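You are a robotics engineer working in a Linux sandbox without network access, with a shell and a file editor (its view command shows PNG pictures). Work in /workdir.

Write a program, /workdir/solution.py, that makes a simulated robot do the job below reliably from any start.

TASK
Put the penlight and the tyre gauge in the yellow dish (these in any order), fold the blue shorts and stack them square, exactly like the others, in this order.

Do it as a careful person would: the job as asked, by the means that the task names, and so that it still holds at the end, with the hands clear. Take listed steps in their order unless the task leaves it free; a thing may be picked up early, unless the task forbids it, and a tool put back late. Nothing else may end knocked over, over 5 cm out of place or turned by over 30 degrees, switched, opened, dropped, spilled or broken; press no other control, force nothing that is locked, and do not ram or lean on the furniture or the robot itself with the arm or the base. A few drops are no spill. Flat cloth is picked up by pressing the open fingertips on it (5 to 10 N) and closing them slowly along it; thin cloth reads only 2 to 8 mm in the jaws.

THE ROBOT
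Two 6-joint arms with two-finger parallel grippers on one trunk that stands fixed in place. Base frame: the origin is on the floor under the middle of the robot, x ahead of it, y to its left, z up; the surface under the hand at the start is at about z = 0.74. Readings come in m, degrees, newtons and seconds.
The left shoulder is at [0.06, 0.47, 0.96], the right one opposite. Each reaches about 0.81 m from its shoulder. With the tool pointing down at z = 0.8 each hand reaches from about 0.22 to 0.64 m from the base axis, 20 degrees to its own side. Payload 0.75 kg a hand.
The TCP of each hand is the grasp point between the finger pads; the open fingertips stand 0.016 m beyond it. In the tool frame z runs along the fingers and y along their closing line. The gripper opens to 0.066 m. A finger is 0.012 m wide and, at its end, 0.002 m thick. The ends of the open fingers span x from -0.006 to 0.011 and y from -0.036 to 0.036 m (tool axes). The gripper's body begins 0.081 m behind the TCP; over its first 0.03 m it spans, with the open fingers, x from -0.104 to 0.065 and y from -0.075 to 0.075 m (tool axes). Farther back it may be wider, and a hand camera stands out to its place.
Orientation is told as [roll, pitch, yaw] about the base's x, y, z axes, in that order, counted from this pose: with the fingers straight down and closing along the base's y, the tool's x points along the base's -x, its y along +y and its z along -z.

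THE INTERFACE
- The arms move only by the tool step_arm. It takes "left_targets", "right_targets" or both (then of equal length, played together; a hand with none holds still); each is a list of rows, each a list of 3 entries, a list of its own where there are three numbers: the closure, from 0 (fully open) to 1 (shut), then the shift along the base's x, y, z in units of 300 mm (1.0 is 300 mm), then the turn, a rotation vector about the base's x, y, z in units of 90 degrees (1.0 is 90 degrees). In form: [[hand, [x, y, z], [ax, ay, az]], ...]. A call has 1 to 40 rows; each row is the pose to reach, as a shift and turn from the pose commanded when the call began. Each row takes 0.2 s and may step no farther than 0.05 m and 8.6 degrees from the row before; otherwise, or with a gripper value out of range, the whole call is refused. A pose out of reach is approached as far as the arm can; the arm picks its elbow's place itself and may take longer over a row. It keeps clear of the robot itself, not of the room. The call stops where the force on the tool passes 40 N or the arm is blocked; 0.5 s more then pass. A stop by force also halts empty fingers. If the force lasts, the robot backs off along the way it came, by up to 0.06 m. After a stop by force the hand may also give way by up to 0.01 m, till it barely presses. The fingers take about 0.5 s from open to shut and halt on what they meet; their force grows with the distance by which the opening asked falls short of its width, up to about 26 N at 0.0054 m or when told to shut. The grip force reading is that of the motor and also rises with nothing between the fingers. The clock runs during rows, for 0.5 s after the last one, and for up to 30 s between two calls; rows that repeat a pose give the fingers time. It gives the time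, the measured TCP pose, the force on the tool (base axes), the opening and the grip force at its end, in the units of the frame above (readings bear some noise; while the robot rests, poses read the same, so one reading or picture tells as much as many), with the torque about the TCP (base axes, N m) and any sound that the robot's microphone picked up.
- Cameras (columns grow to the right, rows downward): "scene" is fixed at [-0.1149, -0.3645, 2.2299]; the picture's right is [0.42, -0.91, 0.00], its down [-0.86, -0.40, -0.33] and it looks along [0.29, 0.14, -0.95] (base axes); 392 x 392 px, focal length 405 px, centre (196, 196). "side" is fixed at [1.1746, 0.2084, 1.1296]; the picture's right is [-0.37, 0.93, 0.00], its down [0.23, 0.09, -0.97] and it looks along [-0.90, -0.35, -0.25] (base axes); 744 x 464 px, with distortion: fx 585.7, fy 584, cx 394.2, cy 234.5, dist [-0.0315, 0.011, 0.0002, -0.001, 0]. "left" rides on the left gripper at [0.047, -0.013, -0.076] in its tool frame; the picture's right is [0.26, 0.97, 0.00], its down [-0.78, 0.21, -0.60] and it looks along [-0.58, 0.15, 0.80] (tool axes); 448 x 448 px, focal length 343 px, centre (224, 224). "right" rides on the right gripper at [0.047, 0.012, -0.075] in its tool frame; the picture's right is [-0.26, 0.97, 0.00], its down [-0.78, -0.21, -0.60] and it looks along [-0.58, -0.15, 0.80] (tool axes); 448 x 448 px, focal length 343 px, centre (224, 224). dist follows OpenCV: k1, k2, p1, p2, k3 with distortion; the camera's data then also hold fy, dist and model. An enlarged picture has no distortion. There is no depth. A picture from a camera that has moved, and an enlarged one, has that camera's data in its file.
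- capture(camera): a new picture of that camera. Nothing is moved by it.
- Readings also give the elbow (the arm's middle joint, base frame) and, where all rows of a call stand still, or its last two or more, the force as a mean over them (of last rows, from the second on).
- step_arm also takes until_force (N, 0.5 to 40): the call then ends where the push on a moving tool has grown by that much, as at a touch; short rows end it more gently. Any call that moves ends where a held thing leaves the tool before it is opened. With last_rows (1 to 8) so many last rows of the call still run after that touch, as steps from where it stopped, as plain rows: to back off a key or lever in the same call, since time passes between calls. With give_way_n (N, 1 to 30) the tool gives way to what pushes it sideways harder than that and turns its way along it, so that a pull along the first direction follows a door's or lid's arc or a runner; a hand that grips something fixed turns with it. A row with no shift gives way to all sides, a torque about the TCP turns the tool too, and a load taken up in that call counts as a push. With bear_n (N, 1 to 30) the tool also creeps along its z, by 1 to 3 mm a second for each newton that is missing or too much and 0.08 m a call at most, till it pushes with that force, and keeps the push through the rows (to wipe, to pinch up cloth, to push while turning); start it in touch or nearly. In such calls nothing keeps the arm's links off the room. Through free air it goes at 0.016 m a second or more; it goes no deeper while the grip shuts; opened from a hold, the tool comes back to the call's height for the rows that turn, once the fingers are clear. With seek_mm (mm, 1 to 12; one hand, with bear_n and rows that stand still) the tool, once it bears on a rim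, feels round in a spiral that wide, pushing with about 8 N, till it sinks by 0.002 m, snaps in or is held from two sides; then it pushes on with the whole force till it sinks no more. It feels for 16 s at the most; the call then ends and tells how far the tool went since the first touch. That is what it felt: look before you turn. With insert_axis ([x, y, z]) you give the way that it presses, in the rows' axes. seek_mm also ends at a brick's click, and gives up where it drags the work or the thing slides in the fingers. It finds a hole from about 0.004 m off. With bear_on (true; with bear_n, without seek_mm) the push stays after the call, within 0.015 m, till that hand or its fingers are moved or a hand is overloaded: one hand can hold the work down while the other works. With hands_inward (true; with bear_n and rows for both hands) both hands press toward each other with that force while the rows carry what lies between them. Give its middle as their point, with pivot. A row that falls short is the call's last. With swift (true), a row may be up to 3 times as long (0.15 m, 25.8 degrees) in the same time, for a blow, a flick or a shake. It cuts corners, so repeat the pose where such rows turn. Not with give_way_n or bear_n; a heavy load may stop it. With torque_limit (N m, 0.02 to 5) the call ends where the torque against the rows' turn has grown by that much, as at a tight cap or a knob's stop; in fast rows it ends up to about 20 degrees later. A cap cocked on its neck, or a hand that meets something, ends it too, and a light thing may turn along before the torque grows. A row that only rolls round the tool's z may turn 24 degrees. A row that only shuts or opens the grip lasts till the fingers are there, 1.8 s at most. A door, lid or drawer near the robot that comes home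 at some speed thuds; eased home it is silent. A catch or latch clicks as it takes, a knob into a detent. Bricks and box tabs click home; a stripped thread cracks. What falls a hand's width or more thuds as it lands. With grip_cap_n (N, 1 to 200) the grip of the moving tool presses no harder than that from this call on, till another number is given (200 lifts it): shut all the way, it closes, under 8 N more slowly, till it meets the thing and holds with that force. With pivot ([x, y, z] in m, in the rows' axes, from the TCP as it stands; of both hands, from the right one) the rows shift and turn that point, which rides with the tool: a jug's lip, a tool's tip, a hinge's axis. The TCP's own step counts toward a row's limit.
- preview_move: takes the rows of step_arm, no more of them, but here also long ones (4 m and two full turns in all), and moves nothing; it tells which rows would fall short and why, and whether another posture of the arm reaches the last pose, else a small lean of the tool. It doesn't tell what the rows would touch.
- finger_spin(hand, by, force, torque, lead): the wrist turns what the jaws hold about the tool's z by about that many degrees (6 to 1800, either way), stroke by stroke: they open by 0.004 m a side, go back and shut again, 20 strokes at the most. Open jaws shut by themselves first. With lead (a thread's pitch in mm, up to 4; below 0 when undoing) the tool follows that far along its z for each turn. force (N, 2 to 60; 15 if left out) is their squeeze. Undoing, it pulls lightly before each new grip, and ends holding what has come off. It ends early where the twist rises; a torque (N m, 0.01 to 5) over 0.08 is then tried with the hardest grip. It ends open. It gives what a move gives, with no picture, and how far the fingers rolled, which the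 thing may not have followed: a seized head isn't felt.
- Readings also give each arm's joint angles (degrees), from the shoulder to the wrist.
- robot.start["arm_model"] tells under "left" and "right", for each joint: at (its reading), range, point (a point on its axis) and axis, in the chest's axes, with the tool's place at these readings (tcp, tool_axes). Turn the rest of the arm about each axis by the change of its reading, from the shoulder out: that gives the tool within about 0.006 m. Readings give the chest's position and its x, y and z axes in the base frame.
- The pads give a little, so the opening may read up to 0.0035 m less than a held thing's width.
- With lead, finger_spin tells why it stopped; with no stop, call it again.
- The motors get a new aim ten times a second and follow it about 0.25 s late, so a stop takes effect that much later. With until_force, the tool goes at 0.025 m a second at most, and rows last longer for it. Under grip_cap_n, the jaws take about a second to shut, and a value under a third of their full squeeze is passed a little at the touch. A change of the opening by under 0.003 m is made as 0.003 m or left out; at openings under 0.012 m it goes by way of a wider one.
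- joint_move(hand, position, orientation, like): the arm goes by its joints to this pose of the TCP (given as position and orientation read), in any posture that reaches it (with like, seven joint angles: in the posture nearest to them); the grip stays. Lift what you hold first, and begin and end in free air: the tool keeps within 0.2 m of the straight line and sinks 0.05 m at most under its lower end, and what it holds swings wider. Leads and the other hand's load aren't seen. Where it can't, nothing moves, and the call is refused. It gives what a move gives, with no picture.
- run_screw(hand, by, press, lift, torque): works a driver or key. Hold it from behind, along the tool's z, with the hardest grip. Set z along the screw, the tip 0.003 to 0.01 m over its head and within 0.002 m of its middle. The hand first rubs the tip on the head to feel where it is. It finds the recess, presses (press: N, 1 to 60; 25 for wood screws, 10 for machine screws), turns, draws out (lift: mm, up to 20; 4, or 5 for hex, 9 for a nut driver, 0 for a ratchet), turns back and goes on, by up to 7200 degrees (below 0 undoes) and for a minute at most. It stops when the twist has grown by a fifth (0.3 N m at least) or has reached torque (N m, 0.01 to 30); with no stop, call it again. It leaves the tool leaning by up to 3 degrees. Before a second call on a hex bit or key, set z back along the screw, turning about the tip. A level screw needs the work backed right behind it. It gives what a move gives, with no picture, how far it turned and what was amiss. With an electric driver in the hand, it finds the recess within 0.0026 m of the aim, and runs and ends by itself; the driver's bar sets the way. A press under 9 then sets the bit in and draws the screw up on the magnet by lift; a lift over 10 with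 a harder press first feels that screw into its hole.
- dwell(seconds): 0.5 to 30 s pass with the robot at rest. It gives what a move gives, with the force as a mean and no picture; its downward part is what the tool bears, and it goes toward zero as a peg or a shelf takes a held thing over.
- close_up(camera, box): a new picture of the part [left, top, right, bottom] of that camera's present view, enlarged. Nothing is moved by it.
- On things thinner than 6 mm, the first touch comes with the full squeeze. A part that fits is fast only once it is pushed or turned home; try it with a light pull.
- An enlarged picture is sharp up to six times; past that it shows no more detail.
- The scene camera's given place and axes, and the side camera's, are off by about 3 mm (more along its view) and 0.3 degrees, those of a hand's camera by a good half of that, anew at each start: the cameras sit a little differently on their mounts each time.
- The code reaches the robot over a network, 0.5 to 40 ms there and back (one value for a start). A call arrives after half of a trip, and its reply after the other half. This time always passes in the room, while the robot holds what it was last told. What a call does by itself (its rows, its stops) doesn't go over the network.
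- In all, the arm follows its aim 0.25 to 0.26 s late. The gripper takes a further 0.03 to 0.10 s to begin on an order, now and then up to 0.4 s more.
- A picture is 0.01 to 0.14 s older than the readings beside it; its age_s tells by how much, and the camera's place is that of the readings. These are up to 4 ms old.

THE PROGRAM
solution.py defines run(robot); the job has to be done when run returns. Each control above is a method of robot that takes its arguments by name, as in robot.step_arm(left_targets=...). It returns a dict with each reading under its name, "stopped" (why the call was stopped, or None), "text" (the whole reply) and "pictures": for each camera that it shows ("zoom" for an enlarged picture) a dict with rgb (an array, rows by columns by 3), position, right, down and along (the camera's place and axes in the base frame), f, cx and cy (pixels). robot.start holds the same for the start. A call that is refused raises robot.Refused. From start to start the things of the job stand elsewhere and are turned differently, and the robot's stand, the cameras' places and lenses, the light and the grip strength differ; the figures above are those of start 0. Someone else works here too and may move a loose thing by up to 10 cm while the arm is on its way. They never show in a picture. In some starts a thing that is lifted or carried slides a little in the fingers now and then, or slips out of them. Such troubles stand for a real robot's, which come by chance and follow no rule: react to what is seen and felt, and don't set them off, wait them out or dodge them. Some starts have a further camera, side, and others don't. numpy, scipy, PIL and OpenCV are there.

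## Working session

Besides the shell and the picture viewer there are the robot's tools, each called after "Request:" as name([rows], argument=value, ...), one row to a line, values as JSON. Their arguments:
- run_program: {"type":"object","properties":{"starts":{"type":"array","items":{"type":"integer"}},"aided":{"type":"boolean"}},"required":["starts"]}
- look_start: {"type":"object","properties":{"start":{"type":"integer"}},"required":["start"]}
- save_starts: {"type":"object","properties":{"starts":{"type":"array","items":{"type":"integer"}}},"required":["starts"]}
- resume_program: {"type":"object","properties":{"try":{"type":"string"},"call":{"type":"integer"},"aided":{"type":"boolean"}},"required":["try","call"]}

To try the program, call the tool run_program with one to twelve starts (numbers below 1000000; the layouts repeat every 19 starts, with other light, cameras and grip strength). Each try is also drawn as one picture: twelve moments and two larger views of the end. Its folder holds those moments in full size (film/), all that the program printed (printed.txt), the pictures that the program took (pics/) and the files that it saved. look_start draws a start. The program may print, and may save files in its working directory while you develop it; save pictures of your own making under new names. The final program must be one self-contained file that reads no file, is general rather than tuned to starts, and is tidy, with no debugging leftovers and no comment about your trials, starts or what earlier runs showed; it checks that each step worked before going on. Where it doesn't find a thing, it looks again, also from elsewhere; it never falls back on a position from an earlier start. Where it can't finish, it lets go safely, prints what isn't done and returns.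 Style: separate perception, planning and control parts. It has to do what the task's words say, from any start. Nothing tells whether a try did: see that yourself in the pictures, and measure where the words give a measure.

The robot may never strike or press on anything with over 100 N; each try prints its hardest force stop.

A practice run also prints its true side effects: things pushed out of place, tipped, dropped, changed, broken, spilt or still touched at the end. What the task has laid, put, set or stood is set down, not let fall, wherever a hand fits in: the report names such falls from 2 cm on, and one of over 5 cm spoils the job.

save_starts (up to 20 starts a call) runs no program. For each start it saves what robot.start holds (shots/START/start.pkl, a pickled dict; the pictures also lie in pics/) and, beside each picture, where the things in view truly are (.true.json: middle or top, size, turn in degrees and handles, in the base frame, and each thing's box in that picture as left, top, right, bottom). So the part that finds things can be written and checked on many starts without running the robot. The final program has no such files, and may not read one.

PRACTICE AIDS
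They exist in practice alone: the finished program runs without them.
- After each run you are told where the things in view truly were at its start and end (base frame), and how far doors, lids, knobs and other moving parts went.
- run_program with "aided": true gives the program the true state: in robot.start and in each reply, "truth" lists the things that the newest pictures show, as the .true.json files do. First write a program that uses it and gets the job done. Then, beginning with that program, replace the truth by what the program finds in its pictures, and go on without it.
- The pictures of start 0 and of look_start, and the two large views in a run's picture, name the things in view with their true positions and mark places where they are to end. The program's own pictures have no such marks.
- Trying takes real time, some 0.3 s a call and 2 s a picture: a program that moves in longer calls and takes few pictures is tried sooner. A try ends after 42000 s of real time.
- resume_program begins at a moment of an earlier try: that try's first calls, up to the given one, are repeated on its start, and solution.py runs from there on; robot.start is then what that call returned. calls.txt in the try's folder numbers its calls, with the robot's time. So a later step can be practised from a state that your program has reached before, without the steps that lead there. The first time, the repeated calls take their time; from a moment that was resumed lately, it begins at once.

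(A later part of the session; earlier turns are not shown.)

```bash
cd /workdir; ls; ls src dev runs | head -150; wc -l src/*.py
```

```text
__pycache__
dev
old
pics
runs
shots
solution.py
src
start0
view
dev:
dbg.py
ds_c.py
e1.py
e10.py
e11.py
e12.py
e13.py
e14.py
e2.py
e3.py
e4.py
e5.py
e6.py
e7.py
e8.py
e9.py
ed.py
fake.py
ft11.py
ft12.py
ft13.py
ft8.py
ft9.py
ids.py
kin_test.py
lib.py
lib0.py
mark.py
mk.sh
piles.pkl
rows.py
show.py
stages.py
t_c.py
t_dish.py
t_pile.py
t_plan.py
t_things.py
t_tow.py
util.py
wrap.py

runs:
002_start1
003_start1
004_start12
004_start16
004_start2
004_start7
005_start12
006_start12
007_start1
007_start10
007_start12
007_start15
007_start16
007_start2
007_start4
007_start7
007_start8
007_start9
008_start1
008_start12
008_start15
008_start16
008_start2
008_start4
008_start7
008_start9
009_start0
009_start1
009_start12
009_start15
009_start16
009_start2
009_start4
009_start9
010_start1
010_start12
010_start15
010_start16
010_start2
010_start4
010_start7
010_start9
011_start1
011_start12
011_start15
011_start16
011_start2
011_start4
011_start7
011_start9
012_start7
013_start4
014_start7
015_start4
016_start7
017_start7
018_start4
019_start19
019_start20
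019_start21
019_start22
019_start25
019_start26
019_start28
019_start30
019_start32
019_start33
019_start36
019_start37
020_start38
020_start39
020_start40
020_start41
020_start42
020_start43
020_start45
020_start46
020_start47
020_start51
020_start54
020_start56
021_start38
021_start39
021_start40
021_start41
021_start42
021_start43
021_start45
021_start46
021_start47
021_start51
021_start54
021_start56
022_start38
022_start39
022_start40
022_start41
022_start42
022_start43
022_start45
022_start46
022_start47
022_start51
022_start54
022_start56
  281 src/a_geometry.py
  119 src/a_plans.py
   62 src/b_cloth.py
  227 src/b_perception.py
  227 src/c_control.py
  161 src/d_things.py
  268 src/d_tshorts.py
 1345 total
```

```bash
cd /workdir; cat src/a_geometry.py src/a_plans.py
```

```text
"""Puts the penlight and the tyre gauge in the dish, then folds the shorts onto their pile."""
from collections import namedtuple

import cv2
import numpy as np
from scipy import ndimage, optimize
from scipy.spatial.transform import Rotation

# ----------------------------------------------------------------------------
# Geometry
# ----------------------------------------------------------------------------

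TABLE = 0.74
HANDS = ("left", "right")
SIDE = {"left": 1.0, "right": -1.0}
SHOULDER = {"left": np.array([0.06, 0.47, 0.96]), "right": np.array([0.06, -0.47, 0.96])}
UPPER_ARM, FOREARM, WRIST = 0.306, 0.300, 0.200
FINGERTIP = 0.016
FULL_OPENING = 0.066
DOWN = np.diag([-1.0, 1.0, -1.0])
UP = np.array([0.0, 0.0, 1.0])

# Folded shorts, from the corner where both folds meet; the waistband lies ahead and the legs' ends to the right.
FOLDED = np.array([(0, 0), (0.272, 0), (0.272, -0.19), (0.198, -0.21), (0.198, -0.30), (0.04, -0.285), (0, -0.267)])
PILE_TOP = TABLE + 0.032
LENGTH = 0.455
# Shorts halved lengthwise, from the waist end of the fold.
HALVED = np.array([(0, 0), (0.46, 0), (0.46, 0.30), (0.27, 0.275), (0.05, 0.20), (0, 0.19)])
# A pack that is dragged by its near right corner trails like a cart with this length and heading.
TRAIL, TRAIL_HEADING = 0.23, -130.0


class Setback(Exception):
    """A step could not be done as planned."""


def unit(vector):
    vector = np.asarray(vector, float)
    return vector / max(np.linalg.norm(vector), 1e-9)


def heading(vector):
    return float(np.degrees(np.arctan2(vector[1], vector[0])))


def direction(angle):
    return np.array([np.cos(np.radians(angle)), np.sin(np.radians(angle))])


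def left_of(vector):
    return np.array([-vector[1], vector[0]])


def wrapped(angle, period=360.0):
    return (angle + period / 2) % period - period / 2


def distance(a, b):
    return float(np.linalg.norm(np.asarray(a)[:2] - np.asarray(b)[:2]))


def at(point, z):
    return np.array([point[0], point[1], z], float)


def bearing(hand, point):
    """Direction in which the arm points when it reaches for this point."""
    return heading(np.asarray(point)[:2] - SHOULDER[hand][:2])


class Frame(namedtuple("Frame", "origin angle")):
    """A place and heading on the table; local points are (ahead, to the left)."""

    def world(self, points):
        ahead = direction(self.angle)
        return np.asarray(self.origin) + np.asarray(points, float) @ np.array([ahead, left_of(ahead)])

    def local(self, points):
        ahead = direction(self.angle)
        return (np.asarray(points, float)[..., :2] - self.origin) @ np.array([ahead, left_of(ahead)]).T


def along_outline(corners, spacing=0.006):
    """Points at even spacing round a polygon."""
    return np.vstack([np.linspace(a, b, max(int(distance(a, b) / spacing), 1), endpoint=False)
                      for a, b in zip(corners, np.roll(corners, -1, axis=0))])


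def rectangle(length, width):
    return np.array([(-1, -1), (1, -1), (1, 1), (-1, 1)]) * (length / 2, width / 2)


def tool_axes(yaw, tilt=0.0, towards=0.0):
    """Tool turned by yaw, whose fingers then lean by tilt towards a heading. Takes arrays."""
    yaw, tilt, towards = np.radians(np.broadcast_arrays(yaw, tilt, towards))
    zero = np.zeros_like(yaw, float)
    lean = Rotation.from_rotvec(np.stack([tilt * np.sin(towards), -tilt * np.cos(towards), zero], -1))
    turn = Rotation.from_rotvec(np.stack([zero, zero, yaw], -1))
    return (lean * turn).as_matrix() @ DOWN


def yaw_of(axes):
    """The tool's turn about the vertical, apart from its lean."""
    _, _, z, w = Rotation.from_matrix(axes @ DOWN).as_quat()
    return wrapped(2 * np.degrees(np.arctan2(z, w)))


def tilt_of(axes):
    """How far the tool leans about its closing line."""
    return -np.degrees(np.arcsin(axes[2, 0]))


def angle_between(axes, other):
    trace = np.sum(axes * other, axis=(-1, -2))
    return np.degrees(np.arccos(np.clip((trace - 1) / 2, -1, 1)))


# ----------------------------------------------------------------------------
# Planning: poses that the arms can take
# ----------------------------------------------------------------------------

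Goal = namedtuple("Goal", "position axes closure", defaults=(None, None, None))
Posture = namedtuple("Posture", "slack roll elbow wrist")

# Balls (x, y, z, radius in the tool frame) that enclose a gripper.
GRIPPER_BALLS = np.array([
    [0, 0, -0.01, 0.030], [0, 0, -0.05, 0.040], [0, 0.05, -0.095, 0.035], [0, -0.05, -0.095, 0.035],
    [0.04, 0, -0.095, 0.030], [-0.08, 0, -0.11, 0.040], [0, 0, -0.14, 0.050], [0, 0, -0.20, 0.050]])
BODY_CORNERS = np.array([(x, y, -0.081) for x, y in ((-0.104, 0.03), (-0.104, -0.03), (0.065, 0), (0, 0.075), (0, -0.075))])
PLATFORM_EDGE = 0.185


def posture(hand, position, axes):
    """The arm's elbow and wrist at a tool pose, and how many degrees are left to its nearest limit."""
    wrist = np.asarray(position) - WRIST * axes[..., 2]
    offset = wrist - SHOULDER[hand]
    out, up = np.hypot(offset[..., 0], offset[..., 1]), offset[..., 2]
    stretch = np.hypot(out, up)
    cosine = (UPPER_ARM ** 2 + stretch ** 2 - FOREARM ** 2) / (2 * UPPER_ARM * stretch)
    upper = np.arctan2(out, up) - np.arccos(np.clip(cosine, -1, 1))
    fore = np.arctan2(out - UPPER_ARM * np.sin(upper), up - UPPER_ARM * np.cos(upper))
    radial = offset * [1, 1, 0] / out[..., None]
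    across = np.cross(UP, radial)
    along = radial * np.sin(fore)[..., None] + UP * np.cos(fore)[..., None]
    local = np.stack([np.cross(across, along), across, along], -2) @ axes
    bend = np.degrees(np.arccos(np.clip(local[..., 2, 2], -1, 1)))
    twist = np.degrees(np.arctan2(local[..., 1, 2], local[..., 0, 2]))
    roll = np.degrees(np.arctan2(local[..., 2, 1], -local[..., 2, 0]))
    shoulder = np.degrees(upper) - 11.3
    slack = np.min([(0.603 - stretch) / 0.002, 70 - shoulder, 175 - np.degrees(fore) + shoulder,
                    126 - bend, bend - 12, 110 - np.abs(twist), 168 - np.abs(roll)], axis=0)
    elbow = SHOULDER[hand] + UPPER_ARM * (radial * np.sin(upper)[..., None] + UP * np.cos(upper)[..., None])
    return Posture(slack, roll, elbow, wrist)


def arm_balls(hand, position, axes):
    _, _, elbow, wrist = posture(hand, position, axes)
    centres = [position + axes @ ball[:3] for ball in GRIPPER_BALLS]
    centres += [wrist + share * (elbow - wrist) for share in (0.2, 0.4, 0.6, 0.8)]
    return np.stack(centres, -2), np.append(GRIPPER_BALLS[:, 3], [0.045] * 4)


def clearance(left_position, left_axes, right_position, right_axes):
    """Free space between the arms, for each left orientation (rows) and each right one (columns)."""
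    left, radii = arm_balls("left", left_position, left_axes)
    right, _ = arm_balls("right", right_position, right_axes)
    gaps = np.linalg.norm(left[:, None, :, None] - right[None, :, None, :], axis=-1)
    return (gaps - radii[:, None] - radii).min(axis=(2, 3))


SHARES = (0.2, 0.4, 0.6, 0.8)
LEANS = np.array([(0, 0)] + [(tilt, towards) for tilt in range(5, 100, 5) for towards in range(0, 360, 15)], float)


def blend(start, end, share):
    """The pose a share of the way between two others."""
    turn = Rotation.from_matrix(end.axes @ start.axes.T).as_rotvec()
    return Goal(start.position + share * (end.position - start.position),
                Rotation.from_rotvec(share * turn).as_matrix() @ start.axes)


def carry_options(hand, position, yaw, lean=(0.0, 0.0), before=None):
    """Orientations that reach a position in free air, with their costs."""
    turns = np.repeat([0.0, -15, 15, -35, 35], len(LEANS))
    leans = np.tile(LEANS, (5, 1))
    axes = tool_axes(yaw + turns, leans[:, 0], leans[:, 1])
    wanted = tool_axes(yaw, *lean)
    cost = angle_between(axes, wanted) + 0.5 * np.abs(turns)
    slack = posture(hand, position, axes).slack
    cost += 2.0 * np.clip(7 - slack, 0, None)
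    if before is not None:
        cost += 0.25 * angle_between(axes, before.axes)
        on_the_way = [posture(hand, *blend(before, Goal(position, axes), share)[:2]).slack for share in SHARES]
        cost += 1.5 * np.clip(4 - np.min(on_the_way, axis=0), 0, 20)
    usable = (slack > 1) & (lowest_body_height(position, axes) > TABLE + 0.012)
    return axes[usable], cost[usable]


def body_corners(position, axes):
    """Corners of the gripper's body where it begins, behind the fingers."""
    return np.asarray(position)[..., None, :] + BODY_CORNERS @ np.swapaxes(axes, -1, -2)


def lowest_body_height(position, axes):
    return body_corners(position, axes)[..., 2].min(axis=-1)


def pinch_options(hand, point, line, freedom, later_turn=0.0, tilt=0.0):
    """Orientations with level fingertips on a point, closing within freedom of a line, with their costs."""
    turns, flips, tilts = (grid.ravel() for grid in np.meshgrid(
        np.arange(-freedom, freedom + 1, 5.0), (0.0, 180.0), np.arange(-48, 49, 4.0)))
    yaws = line - 90 + turns + flips
    axes = tool_axes(yaws, tilts, yaws)
    tcp = np.asarray(point) - FINGERTIP * axes[..., 2]
    slack = np.min([posture(hand, tcp + rise * UP, axes).slack for rise in (-0.02, 0.07)], axis=0)
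    cost = np.abs(turns) + 0.5 * np.abs(tilts - tilt) + 0.05 * np.abs(wrapped(yaws - bearing(hand, point)))
    cost += 1.5 * np.clip(8 - slack, 0, None)
    room = body_corners(tcp, axes)[..., 0].min(axis=-1) - PLATFORM_EDGE
    cost += 600 * np.clip(0.008 - room, 0, None) + 100 * (room < 0)
    usable = (slack > 1) & (lowest_body_height(tcp, axes) > point[2] + 0.012)
    usable &= np.abs(posture(hand, tcp, axes).roll - later_turn) < 165
    return axes[usable], cost[usable]


def choose_orientations(positions, options, gap=0.02):
    """The cheapest orientation for each hand, such that the arms keep apart."""
    for hand, (axes, _) in options.items():
        if not len(axes):
            raise Setback(f"the {hand} hand does not reach {np.round(positions[hand], 2)}")
    for stride in (1, 4, 16):
        best = {hand: np.argsort(cost)[:60 * stride:stride] for hand, (_, cost) in options.items()}
        left, right = (options[hand][0][best[hand]] for hand in HANDS)
        free = clearance(positions["left"], left, positions["right"], right)
        cost = options["left"][1][best["left"]][:, None] + options["right"][1][best["right"]]
        cost = cost + 400 * np.clip(2 * gap - free, 0, None) + np.where(free > gap, 0, np.inf)
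        if np.isfinite(cost.min()):
            row, column = np.unravel_index(np.argmin(cost), cost.shape)
            return {"left": left[row], "right": right[column]}
    raise Setback("the hands would meet")


def arc(hand, start, end, bulge=0.0):
    """Points on the way between two others, round the shoulder."""
    radii, bearings = ([measure(point) for point in (start, end)] for measure in (
        lambda point: distance(point, SHOULDER[hand]), lambda point: bearing(hand, point)))
    return [SHOULDER[hand][:2] + (np.interp(share, (0, 1), radii) + bulge * np.sin(np.pi * share))
            * direction(np.interp(share, (0, 1), bearings)) for share in SHARES]


def poses_along(hand, start, goal, points, height):
    """Poses that lead from one pose to another by way of points, at a height at least."""
    ends = (start, goal)
    bearings = [bearing(hand, pose.position) for pose in ends]
    rolls = [posture(hand, pose.position, pose.axes).roll for pose in ends]
    turn = wrapped(yaw_of(goal.axes) - yaw_of(start.axes))
    turn += 360 * np.round((bearings[1] - bearings[0] - rolls[1] + rolls[0] - turn) / 360)
    poses = []
    for share, point in zip(SHARES, points):
        position = at(point, max(height, np.interp(share, (0, 1), [pose.position[2] for pose in ends])))
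        fingers = (1 - share) * start.axes[:, 2] + share * goal.axes[:, 2]
        lean = (np.degrees(np.arctan2(np.linalg.norm(fingers[:2]), -fingers[2])), heading(fingers))
        axes, cost = carry_options(hand, position, yaw_of(start.axes) + share * turn, lean)
        if not len(axes):
            raise Setback(f"the {hand} hand finds no way to {np.round(goal.position, 2)}")
        poses.append(Goal(position, axes[np.argmin(cost)], goal.closure))
    return poses + [goal._replace(position=at(goal.position, max(goal.position[2], height - 0.05))), goal]


def free_ways(starts, goals):
    """Poses for each hand that has a goal, on a way that keeps clear of the other hand."""
    choices = []
    for height, bulge in ((0.16, 0.0), (0.17, -0.08), (0.10, 0.03), (0.08, 0.08)):
        ways = {hand: poses_along(hand, starts[hand], goal, arc(hand, starts[hand].position, goal.position, bulge),
                                  TABLE + height) for hand, goal in goals.items()}
        waypoints = [dict(zip(ways, poses)) for poses in zip(*ways.values())]
        pairs = [[{**starts, **waypoint}[hand] for hand in HANDS] for waypoint in waypoints]
        choices.append((min(clearance(left.position, left.axes[None], right.position, right.axes[None]).item()
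                            for left, right in pairs), waypoints))
        if choices[-1][0] > 0.02:
            break
    return max(choices, key=lambda choice: choice[0])[1]


# ----------------------------------------------------------------------------
# Planning: places for the rigid things
# ----------------------------------------------------------------------------

def touches(box, point, margin):
    return bool((np.abs(box.frame.local(point)) < np.array([box.length, box.width]) / 2 + margin).all())


def lies_in(thing, dish):
    ends = thing.frame.world([(-thing.length / 2, 0), (thing.length / 2, 0)])
    return all(touches(dish, end, -0.005) for end in ends)


def picking_hand(thing):
    return "right" if distance(thing.frame.origin, SHOULDER["right"]) < 0.595 else "left"


def relay_place(table, tray, neighbour):
    """A free place near the table's edge that both hands reach."""
    places = [np.array([max(table.near + x, 0.275), y]) for x in (0.06, 0.09, 0.12) for y in np.arange(-0.1, 0.06, 0.02)]

    def cost(place):
        crowding = 0.3 * (touches(tray, place, 0.06) + touches(neighbour, place, 0.06))
        return max(distance(place, SHOULDER["left"]), distance(place, SHOULDER["right"]) + 0.02) + crowding

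    return Frame(min(places, key=cost), 90.0)


def way_past(tray, start, end):
    """Points on the straight way between two others, drawn towards the robot where the tray stands in it."""
    points = [(start + share * (end - start))[:2] for share in SHARES]
    for point in points:
        while touches(tray, point, 0.05) and point[0] > 0.25:
            point[0] -= 0.01
    return points


def tray_aside(table, tray):
    """Where the tray must stand to leave both hands room for the shorts, or None if it does already."""
    sides = tray.frame.world(rectangle(tray.length, tray.width))[:, 1]
    shift = min(0.29 - sides.min(), table.left - 0.02 - sides.max())
    return tray.frame.origin + (0, shift) if shift > 0.07 else None


def place_in_dish(dish, neighbour):
    """Where a thing goes in the dish's frame: beside its neighbour, if that lies there."""
    side = np.sign(dish.frame.local(neighbour.frame.origin)[1]) if lies_in(neighbour, dish) else 1.0
    return np.array([0.0, -0.017 * side])


# ----------------------------------------------------------------------------
# Planning: the cloth's way
# ----------------------------------------------------------------------------

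FAR_REACH = 0.71


def leftmost_reach(x, reach=FAR_REACH):
    """How far to the left the right hand gets at this distance ahead."""
    return SHOULDER["right"][1] + np.sqrt(max(reach ** 2 - (x - SHOULDER["right"][0]) ** 2, 0))


def farthest_reach(y, reach=FAR_REACH):
    """How far ahead the right hand gets this far to the side."""
    return SHOULDER["right"][0] + np.sqrt(max(reach ** 2 - (y - SHOULDER["right"][1]) ** 2, 0))


def two_handed(frame, half_span, stations, yaws):
    """Places for both hands, side by side, at stations (ahead, height, lean) of a frame."""
    return [{hand: (at(frame.world((ahead, SIDE[hand] * half_span)), TABLE + height), yaws[hand] + frame.angle,
                    (lean, frame.angle)) for hand in HANDS} for ahead, height, lean in stations]


def pleated_lay(extent):
    """Stations that lay the hanging shorts down with a pleat, so that they take up only this extent."""
    legs, pleat = 0.17, (LENGTH - extent) / 2
    return [(extent - 0.04, LENGTH + 0.08, 0), (extent, LENGTH + 0.03, 0), (extent + 0.02, LENGTH - 0.02, 0),
            (extent - legs - 0.04, LENGTH - legs + 0.03, 0),
            (extent - legs + pleat + 0.04, LENGTH - legs - pleat + 0.01, 0), (0.05, 0.06, 15), (-0.005, 0.03, 20)]


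def towed(grip, trail, path):
    """The heading from a dragged pack's resting point to its held corner, after the corner has followed a path."""
    headings = []
    for start, end in zip([grip, *path[:-1]], path):
        pull = heading(end - start)
        headings.append(wrapped(pull - trail))
        slack = np.tan(np.radians(wrapped(trail - pull)) / 2) * np.exp(-distance(start, end) / TRAIL)
        trail = pull + 2 * np.degrees(np.arctan(slack))
    return trail, np.array(headings)


def plan_tow(pile, held, lay):
    """Where to slide the pack with both hands, and the path of its right corner from there onto the pile."""
    goal = pile.world(held)

    def unpack(values):
        return Frame(values[:2], 100 * values[2]), np.vstack([values[3:].reshape(-1, 2), goal])

    def faults(values):
        start, path = unpack(values)
        grip = start.world(held)
        trail, pulls = towed(grip, start.angle + TRAIL_HEADING, path)
        slide = lay.local(start.origin) - (0, -held[1] / 2)
        right = [distance(point, SHOULDER["right"]) - FAR_REACH for point in (grip, *path)]
        limits = [*(np.abs(pulls) - 70) / 2, *(800 * np.array(right)),
                  800 * (distance(start.origin, SHOULDER["left"]) - FAR_REACH),
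                  300 * (0.03 - pile.local(start.world(FOLDED))[:, 1].min()),
                  300 * -slide[0], 300 * (abs(slide[1]) - 0.6 * slide[0] - 0.02), abs(start.angle - 12) - 18]
        lengths = np.linalg.norm(np.diff([grip, *path], axis=0), axis=1)
        return [wrapped(trail - TRAIL_HEADING - pile.angle) / 2, *np.clip(limits, 0, None), *(3 * lengths), *pulls / 200,
                *(4 * slide)]

    guesses = [[max(lay.origin[0], min(pile.origin[0], 0.56)), lay.origin[1] - held[1] / 2, angle,
                *(goal + (0.10, 0.22)), *(goal + (0.13, 0.08)), *(goal + (0.08, 0.0))] for angle in (0.0, 0.2)]
    return unpack(min((optimize.least_squares(faults, guess, x_scale=0.05, max_nfev=60) for guess in guesses),
                      key=lambda fit: fit.cost).x)
```

```bash
cd /workdir; cat src/b_cloth.py src/b_perception.py
```

```text
Tip = namedtuple("Tip", "point inward sharpness")


def cloth_tips(view, cloth, bare, radius=0.022):
    """Corners of the cloth's silhouette that stand out over bare ground."""
    size = int(radius / view.cell)
    disk = cv2.getStructuringElement(cv2.MORPH_ELLIPSE, (2 * size + 1,) * 2).astype(np.float32)
    cloth = view.grown(view.grown(cloth, -0.003), 0.003)
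    share = cv2.filter2D((bare & ~cloth).astype(np.float32), -1, disk / disk.sum())
    share *= cloth & ~ndimage.binary_erosion(cloth)
    peaks = (share > 0.53) & (share < 0.8) & (share == ndimage.maximum_filter(share, 2 * size))
    return [Tip(point, unit(view.points[cloth & view.within(point, radius)].mean(axis=0) - point), sharpness)
            for point, sharpness in zip(view.points[peaks], share[peaks])]


def tip_near(view, point, radius=0.03):
    """The cloth's corner close to where it is expected, or None."""
    cloth = view.coloured("blue")
    tips = cloth_tips(view, cloth, view.seen, 0.016)
    tips = [tip for tip in tips if distance(tip.point, point) < radius]
    return max(tips, key=lambda tip: tip.sharpness - 4 * distance(tip.point, point), default=None)


def run_end(view, mask, start, way, longest):
    """How far a patch goes on from a point in it."""
    steps = np.arange(0, longest, view.cell)
    inside = view.sample(mask, start + steps[:, None] * way)
    return longest if inside.all() else steps[np.argmin(inside)]


def inner_hem_corners(view, cloth, guess):
    """The corners of the left and right leg beside the gap between them, or None."""
    brightness = view.channels[2]
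    size = int(0.014 / view.cell) | 1
    cloth = cloth & (brightness > 0.68 * ndimage.grey_closing(brightness, (size, size)))
    cloth = view.grown(view.grown(cloth, -0.003), 0.003)
    local = guess.local(view.points)
    across = cv2.morphologyEx(cloth.astype(np.uint8), cv2.MORPH_CLOSE, np.ones((int(0.08 / view.cell) | 1, 1), np.uint8),
                              borderType=cv2.BORDER_CONSTANT, borderValue=0) > 0
    gap = across & ~cloth & view.seen & (np.abs(local[..., 1]) < 0.08) & (np.abs(local[..., 0]) < 0.14)
    labels, count = ndimage.label(ndimage.binary_dilation(gap))
    patches = [gap & (labels == label) for label in range(1, count + 1)]
    gap = max(patches, key=lambda patch: np.ptp(local[patch][:, 0]), default=None)
    if gap is None or np.ptp(local[gap][:, 0]) < 0.015:
        return None
    points = local[gap]
    end = points[:, 0].max()
    mouth = points[np.abs(points[:, 0] - max(end - 0.018, points[:, 0].min())) < 0.004]
    corners = []
    for side, edge in ((1, mouth[:, 1].max()), (-1, mouth[:, 1].min())):
        start = guess.world((mouth[0, 0], edge + side * 0.013))
        corners.append(guess.world((mouth[0, 0] + run_end(view, cloth, start, direction(guess.angle), 0.06), edge)))
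    return np.array(corners)


def fit_garment(view, mask, outline, angles, hidden=None):
    """Fits an outline to a patch of cloth, trying it at several headings."""
    centre = view.points[mask].mean(axis=0)
    middle = along_outline(outline).mean(axis=0)
    return fit_outline(view, mask, outline, [Frame(Frame(centre, angle).world(-middle), angle) for angle in angles], hidden)


# ----------------------------------------------------------------------------
# Perception
# ----------------------------------------------------------------------------

Box = namedtuple("Box", "frame length width")
Table = namedtuple("Table", "near left")
Look = namedtuple("Look", "colour height length width")

LOOKS = {
    "penlight": Look("red", 0.018, 0.066, 0.024),
    "tyre gauge": Look("green", 0.016, 0.069, 0.024),
    "dish": Look("yellow", 0.025, 0.150, 0.104),
}
TRAY_HEIGHT = 0.045

COLOURS = {
    "blue": lambda red, green, blue: blue - red > 0.16 * (blue + 10),
    "red": lambda red, green, blue: red > 1.65 * np.maximum(green, blue) + 5,
    "green": lambda red, green, blue: green > 1.17 * np.maximum(red, blue) + 3,
    "yellow": lambda red, green, blue: (blue < 0.66 * np.minimum(red, green)) & (green > 0.6 * red) & (red > 80),
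}
# Corners of a wedge that encloses a finger, from its inner face in the tool frame.
FINGER = np.array([(x, y, z) for z, xs, ys in ((0.017, (-0.007, 0.012), (-0.001, 0.004)),
                                               (-0.055, (-0.028, 0.028), (-0.001, 0.028))) for x in xs for y in ys])
HELD_THING = np.array([(x, y, z) for x in (-0.05, 0.05) for y in (-0.015, 0.015) for z in (-0.006, 0.016)])


def project(picture, points):
    """Pixels (column, row) of points in the base frame, and their depths."""
    offset = np.asarray(points, float) - picture["position"]
    depth = offset @ picture["along"]
    scale = picture["f"] / np.maximum(depth, 1e-3)
    return np.stack([picture["cx"] + scale * (offset @ picture["right"]),
                     picture["cy"] + scale * (offset @ picture["down"])], -1), depth


def gripper_silhouette(picture, position, axes, opening, holding):
    """The pixels of a hand camera's picture that its own fingers cover, and the thing that they hold."""
    covered = np.zeros(picture["rgb"].shape[:2], np.uint8)
    for corners in [(FINGER + (0, opening / 2, 0)) * (1, side, 1) for side in (1, -1)] + [HELD_THING] * holding:
        pixels, _ = project(picture, position + corners @ axes.T)
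        cv2.fillConvexPoly(covered, cv2.convexHull(pixels.astype(np.int32)), 1)
    return covered


class TopView:
    """A picture laid out on a level plane; columns run along x and rows along y."""

    def __init__(self, picture, centre, half, z=TABLE, cell=0.002, covered=None):
        self.picture, self.cell, self.z = picture, cell, z
        self.eye = np.asarray(picture["position"])
        self.centre = np.asarray(centre, float)[:2]
        self.origin = self.centre - half
        steps = np.arange(int(2 * half / cell) + 1) * cell
        xs, ys = np.meshgrid(self.origin[0] + steps, self.origin[1] + steps)
        self.points = np.stack([xs, ys], -1)
        pixels, depth = project(picture, np.stack([xs, ys, np.full_like(xs, z)], -1))
        pixels = (pixels - 0.5).astype(np.float32)
        rows, columns = picture["rgb"].shape[:2]
        self.framed = (depth > 0.02) & (pixels >= 0).all(-1) & (pixels <= (columns - 1, rows - 1)).all(-1)
        self.seen = self.framed if covered is None else self.framed & (cv2.remap(covered, pixels, None, cv2.INTER_NEAREST) == 0)
        self.rgb = cv2.remap(picture["rgb"].astype(np.float32), pixels, None, cv2.INTER_LINEAR,
                             borderMode=cv2.BORDER_REPLICATE)
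        self.channels = np.moveaxis(cv2.GaussianBlur(self.rgb, (0, 0), 0.8), -1, 0)

    def world(self, pixels):
        return self.origin + np.asarray(pixels, float) * self.cell

    def pixels(self, points):
        return (np.asarray(points, float)[..., :2] - self.origin) / self.cell

    def sample(self, image, points):
        columns, rows = np.moveaxis(np.clip(np.rint(self.pixels(points)).astype(int), 0, len(image) - 1), -1, 0)
        return image[rows, columns]

    def coloured(self, colour):
        return COLOURS[colour](*self.channels) & self.seen

    def warmth(self):
        red, _, blue = self.channels
        return (red - blue) / (red + blue + 10)

    def within(self, point, radius):
        return np.linalg.norm(self.points - np.asarray(point)[:2], axis=-1) < radius

    def grown(self, mask, margin):
        """The mask, widened by a margin or narrowed by a negative one."""
        if margin < 0:
            return ndimage.distance_transform_edt(mask) * self.cell > -margin
        return ndimage.distance_transform_edt(~mask) * self.cell <= margin if mask.any() else mask

    def area(self, mask):
        return mask.sum() * self.cell ** 2

    def beneath(self, depth):
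        """Where the points at this depth under the plane appear."""
        return self.points + (self.eye[:2] - self.points) * depth / (self.eye[2] - self.z + depth)

    def behind(self, z):
        """What the view's points hide, or show, on the plane at another height."""
        return self.points + (self.points - self.eye[:2]) * (self.z - z) / (self.eye[2] - self.z)

    def top_face(self, mask, height):
        """The silhouette of an upright thing without the sides that the camera sees."""
        return mask & self.sample(mask | ~self.seen, self.beneath(height))

    def box(self, mask):
        """The smallest rectangle round a patch, headed along its length."""
        centre, sides, angle = cv2.minAreaRect(np.argwhere(mask)[:, ::-1].astype(np.float32))
        frame = Frame(self.world(centre), wrapped(angle + (90 if sides[1] > sides[0] else 0), 180))
        return Box(frame, (max(sides) + 1) * self.cell, (min(sides) + 1) * self.cell)


def largest_patch(mask):
    labels, count = ndimage.label(mask)
    return labels == 1 + np.argmax(np.bincount(labels.ravel())[1:]) if count else mask


def fit_outline(view, mask, corners, guesses, hidden=None):
    """The frame in which an outline best matches a patch, and the mean distance between their edges."""
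    clear = view.grown(view.seen if hidden is None else view.seen & ~hidden, -3 * view.cell)
    edge = (mask ^ ndimage.binary_erosion(mask)) & clear
    if not edge.any():
        return guesses[0], np.inf
    gaps = ndimage.distance_transform_edt(~edge) * view.cell * np.where(mask, -1, 1) - view.cell / 2
    outline = along_outline(corners)
    middle = outline.mean(axis=0)

    def misfit(pose, shown):
        points = Frame(pose[:2], pose[2] * 500).world(outline[shown] - middle)
        return ndimage.map_coordinates(gaps, view.pixels(points).T[::-1], order=1, mode="nearest")

    def refined(frame):
        for _ in range(3):
            shown = view.sample(clear, frame.world(outline))
            if shown.sum() < 10:
                return frame, np.inf
            guess = np.array([*frame.world(middle), frame.angle / 500])
            fit = optimize.least_squares(lambda pose: np.append(misfit(pose, shown), 0.3 * (pose - guess)), guess,
                                         loss="soft_l1", f_scale=0.003, x_scale=0.01, max_nfev=25)
            frame = Frame(Frame(fit.x[:2], fit.x[2] * 500).world(-middle), wrapped(fit.x[2] * 500))
        return frame, float(np.abs(fit.fun).mean())

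    return min(map(refined, guesses), key=lambda result: result[1])


def table_patch(view):
    """The table's top, with all that stands on it, and the warmth of its colour."""
    warmth, brightness = view.warmth(), view.channels[0]
    ahead = view.seen & view.within((0.55, 0.0), 0.35) & (warmth > 0.04)
    usual = np.median(warmth[ahead])
    bare = view.seen & (np.abs(warmth - usual) < 0.5 * usual) & (brightness > 0.6 * np.median(brightness[ahead]))
    bare = largest_patch(view.grown(bare, -0.015))
    hull = cv2.convexHull(np.argwhere(view.grown(bare, 0.015))[:, ::-1].astype(np.int32))
    return cv2.fillConvexPoly(np.zeros(bare.shape, np.uint8), hull, 1) > 0, usual


def find_thing(view, name, allowed=True):
    """The rectangle round a thing that is known by its colour, or None unless it shows as a whole."""
    look = LOOKS[name]
    mask = view.coloured(look.colour) & allowed
    mask = mask & largest_patch(view.grown(mask, 0.006))
    mask = view.top_face(ndimage.binary_fill_holes(mask), look.height if name == "dish" else 0.0)
    if mask.sum() < 3:
        return None
    box = view.box(mask)
    whole = 0.8 * look.length < box.length < 1.4 * look.length and look.width - 0.012 < box.width < look.width + 0.025
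    return box if whole else None


def refind_dish(view, dish):
    """The dish's frame from the hand that holds a thing over it, or None if it has gone."""
    hidden = view.coloured("red") | ndimage.binary_fill_holes(view.coloured("green"))
    shown = view.seen & ~view.grown(hidden, 0.002)
    yellow = COLOURS["yellow"](*view.channels) & view.framed
    evidence = np.where(yellow, 1.0, -1.0 * shown).astype(np.float32)
    pull = 0.002 * np.linalg.norm(view.points - dish.frame.origin, axis=-1) / view.cell ** 2
    scores = []
    for turn in np.arange(-15, 16, 3.0):
        local = Frame(view.centre, dish.frame.angle + turn).local(view.points)
        inside = (np.abs(local) < (dish.length / 2, dish.width / 2)).all(axis=-1).astype(np.float32)
        score = cv2.filter2D(evidence, -1, inside, borderType=cv2.BORDER_CONSTANT) - pull
        scores.append((score.max(), Frame(view.points.reshape(-1, 2)[np.argmax(score)], dish.frame.angle + turn)))
    score, frame = max(scores, key=lambda entry: entry[0])
    return frame if view.area(yellow) > 0.0006 and score > 0.5 * yellow.sum() - pull.max() / 2 else None


def find_tray(view, table_warmth, on_table, known=None):
    """The rectangle of the tray's rim, or None."""
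    grey = view.seen & on_table & (view.warmth() < 0.6 * table_warmth)
    core = largest_patch(view.grown(ndimage.binary_fill_holes(view.grown(grey, 0.004)), -0.03))
    if not core.any():
        return None
    rim = view.top_face(view.grown(core, 0.026) | ~on_table, TRAY_HEIGHT) & view.grown(core, 0.03)
    box = view.box(rim)
    if known:
        corners = rectangle(known.length, known.width)
        box = known._replace(frame=fit_outline(view, rim, corners, [box.frame], view.grown(~on_table, 0.01))[0])
    return box if 0.15 < box.width < box.length < 0.4 else None


class Cameras:
    def __init__(self, robot, arms):
        self.robot, self.arms = robot, arms
        self.scene = self.picture("scene")

    def picture(self, camera):
        return self.robot.capture(camera=camera)["pictures"][camera]

    def overview(self):
        return TopView(self.picture("scene"), (0.6, 0.0), 1.1, TABLE + 0.01, 0.004)

    def top_view(self, centre, half, z=TABLE, cell=0.002):
        """The surroundings of a point, from an enlarged scene picture."""
        middle, depth = project(self.scene, at(centre, z))
        size = np.array(self.scene["rgb"].shape[1::-1])
        reach = min(half * self.scene["f"] / depth, size.min() // 2)
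        middle = np.clip(middle, reach, size - reach)
        box = [int(value) for value in (*(middle - reach), *(middle + reach))]
        return TopView(self.robot.close_up(camera="scene", box=box)["pictures"]["zoom"], centre, half, z, cell)

    def hand_view(self, hand, centre, half, z=TABLE, cell=0.001, holding=False):
        picture, arms = self.picture(hand), self.arms
        covered = gripper_silhouette(picture, arms.position(hand), arms.axes(hand), arms.opening(hand), holding)
        return TopView(picture, centre, half, z, cell, covered)
```

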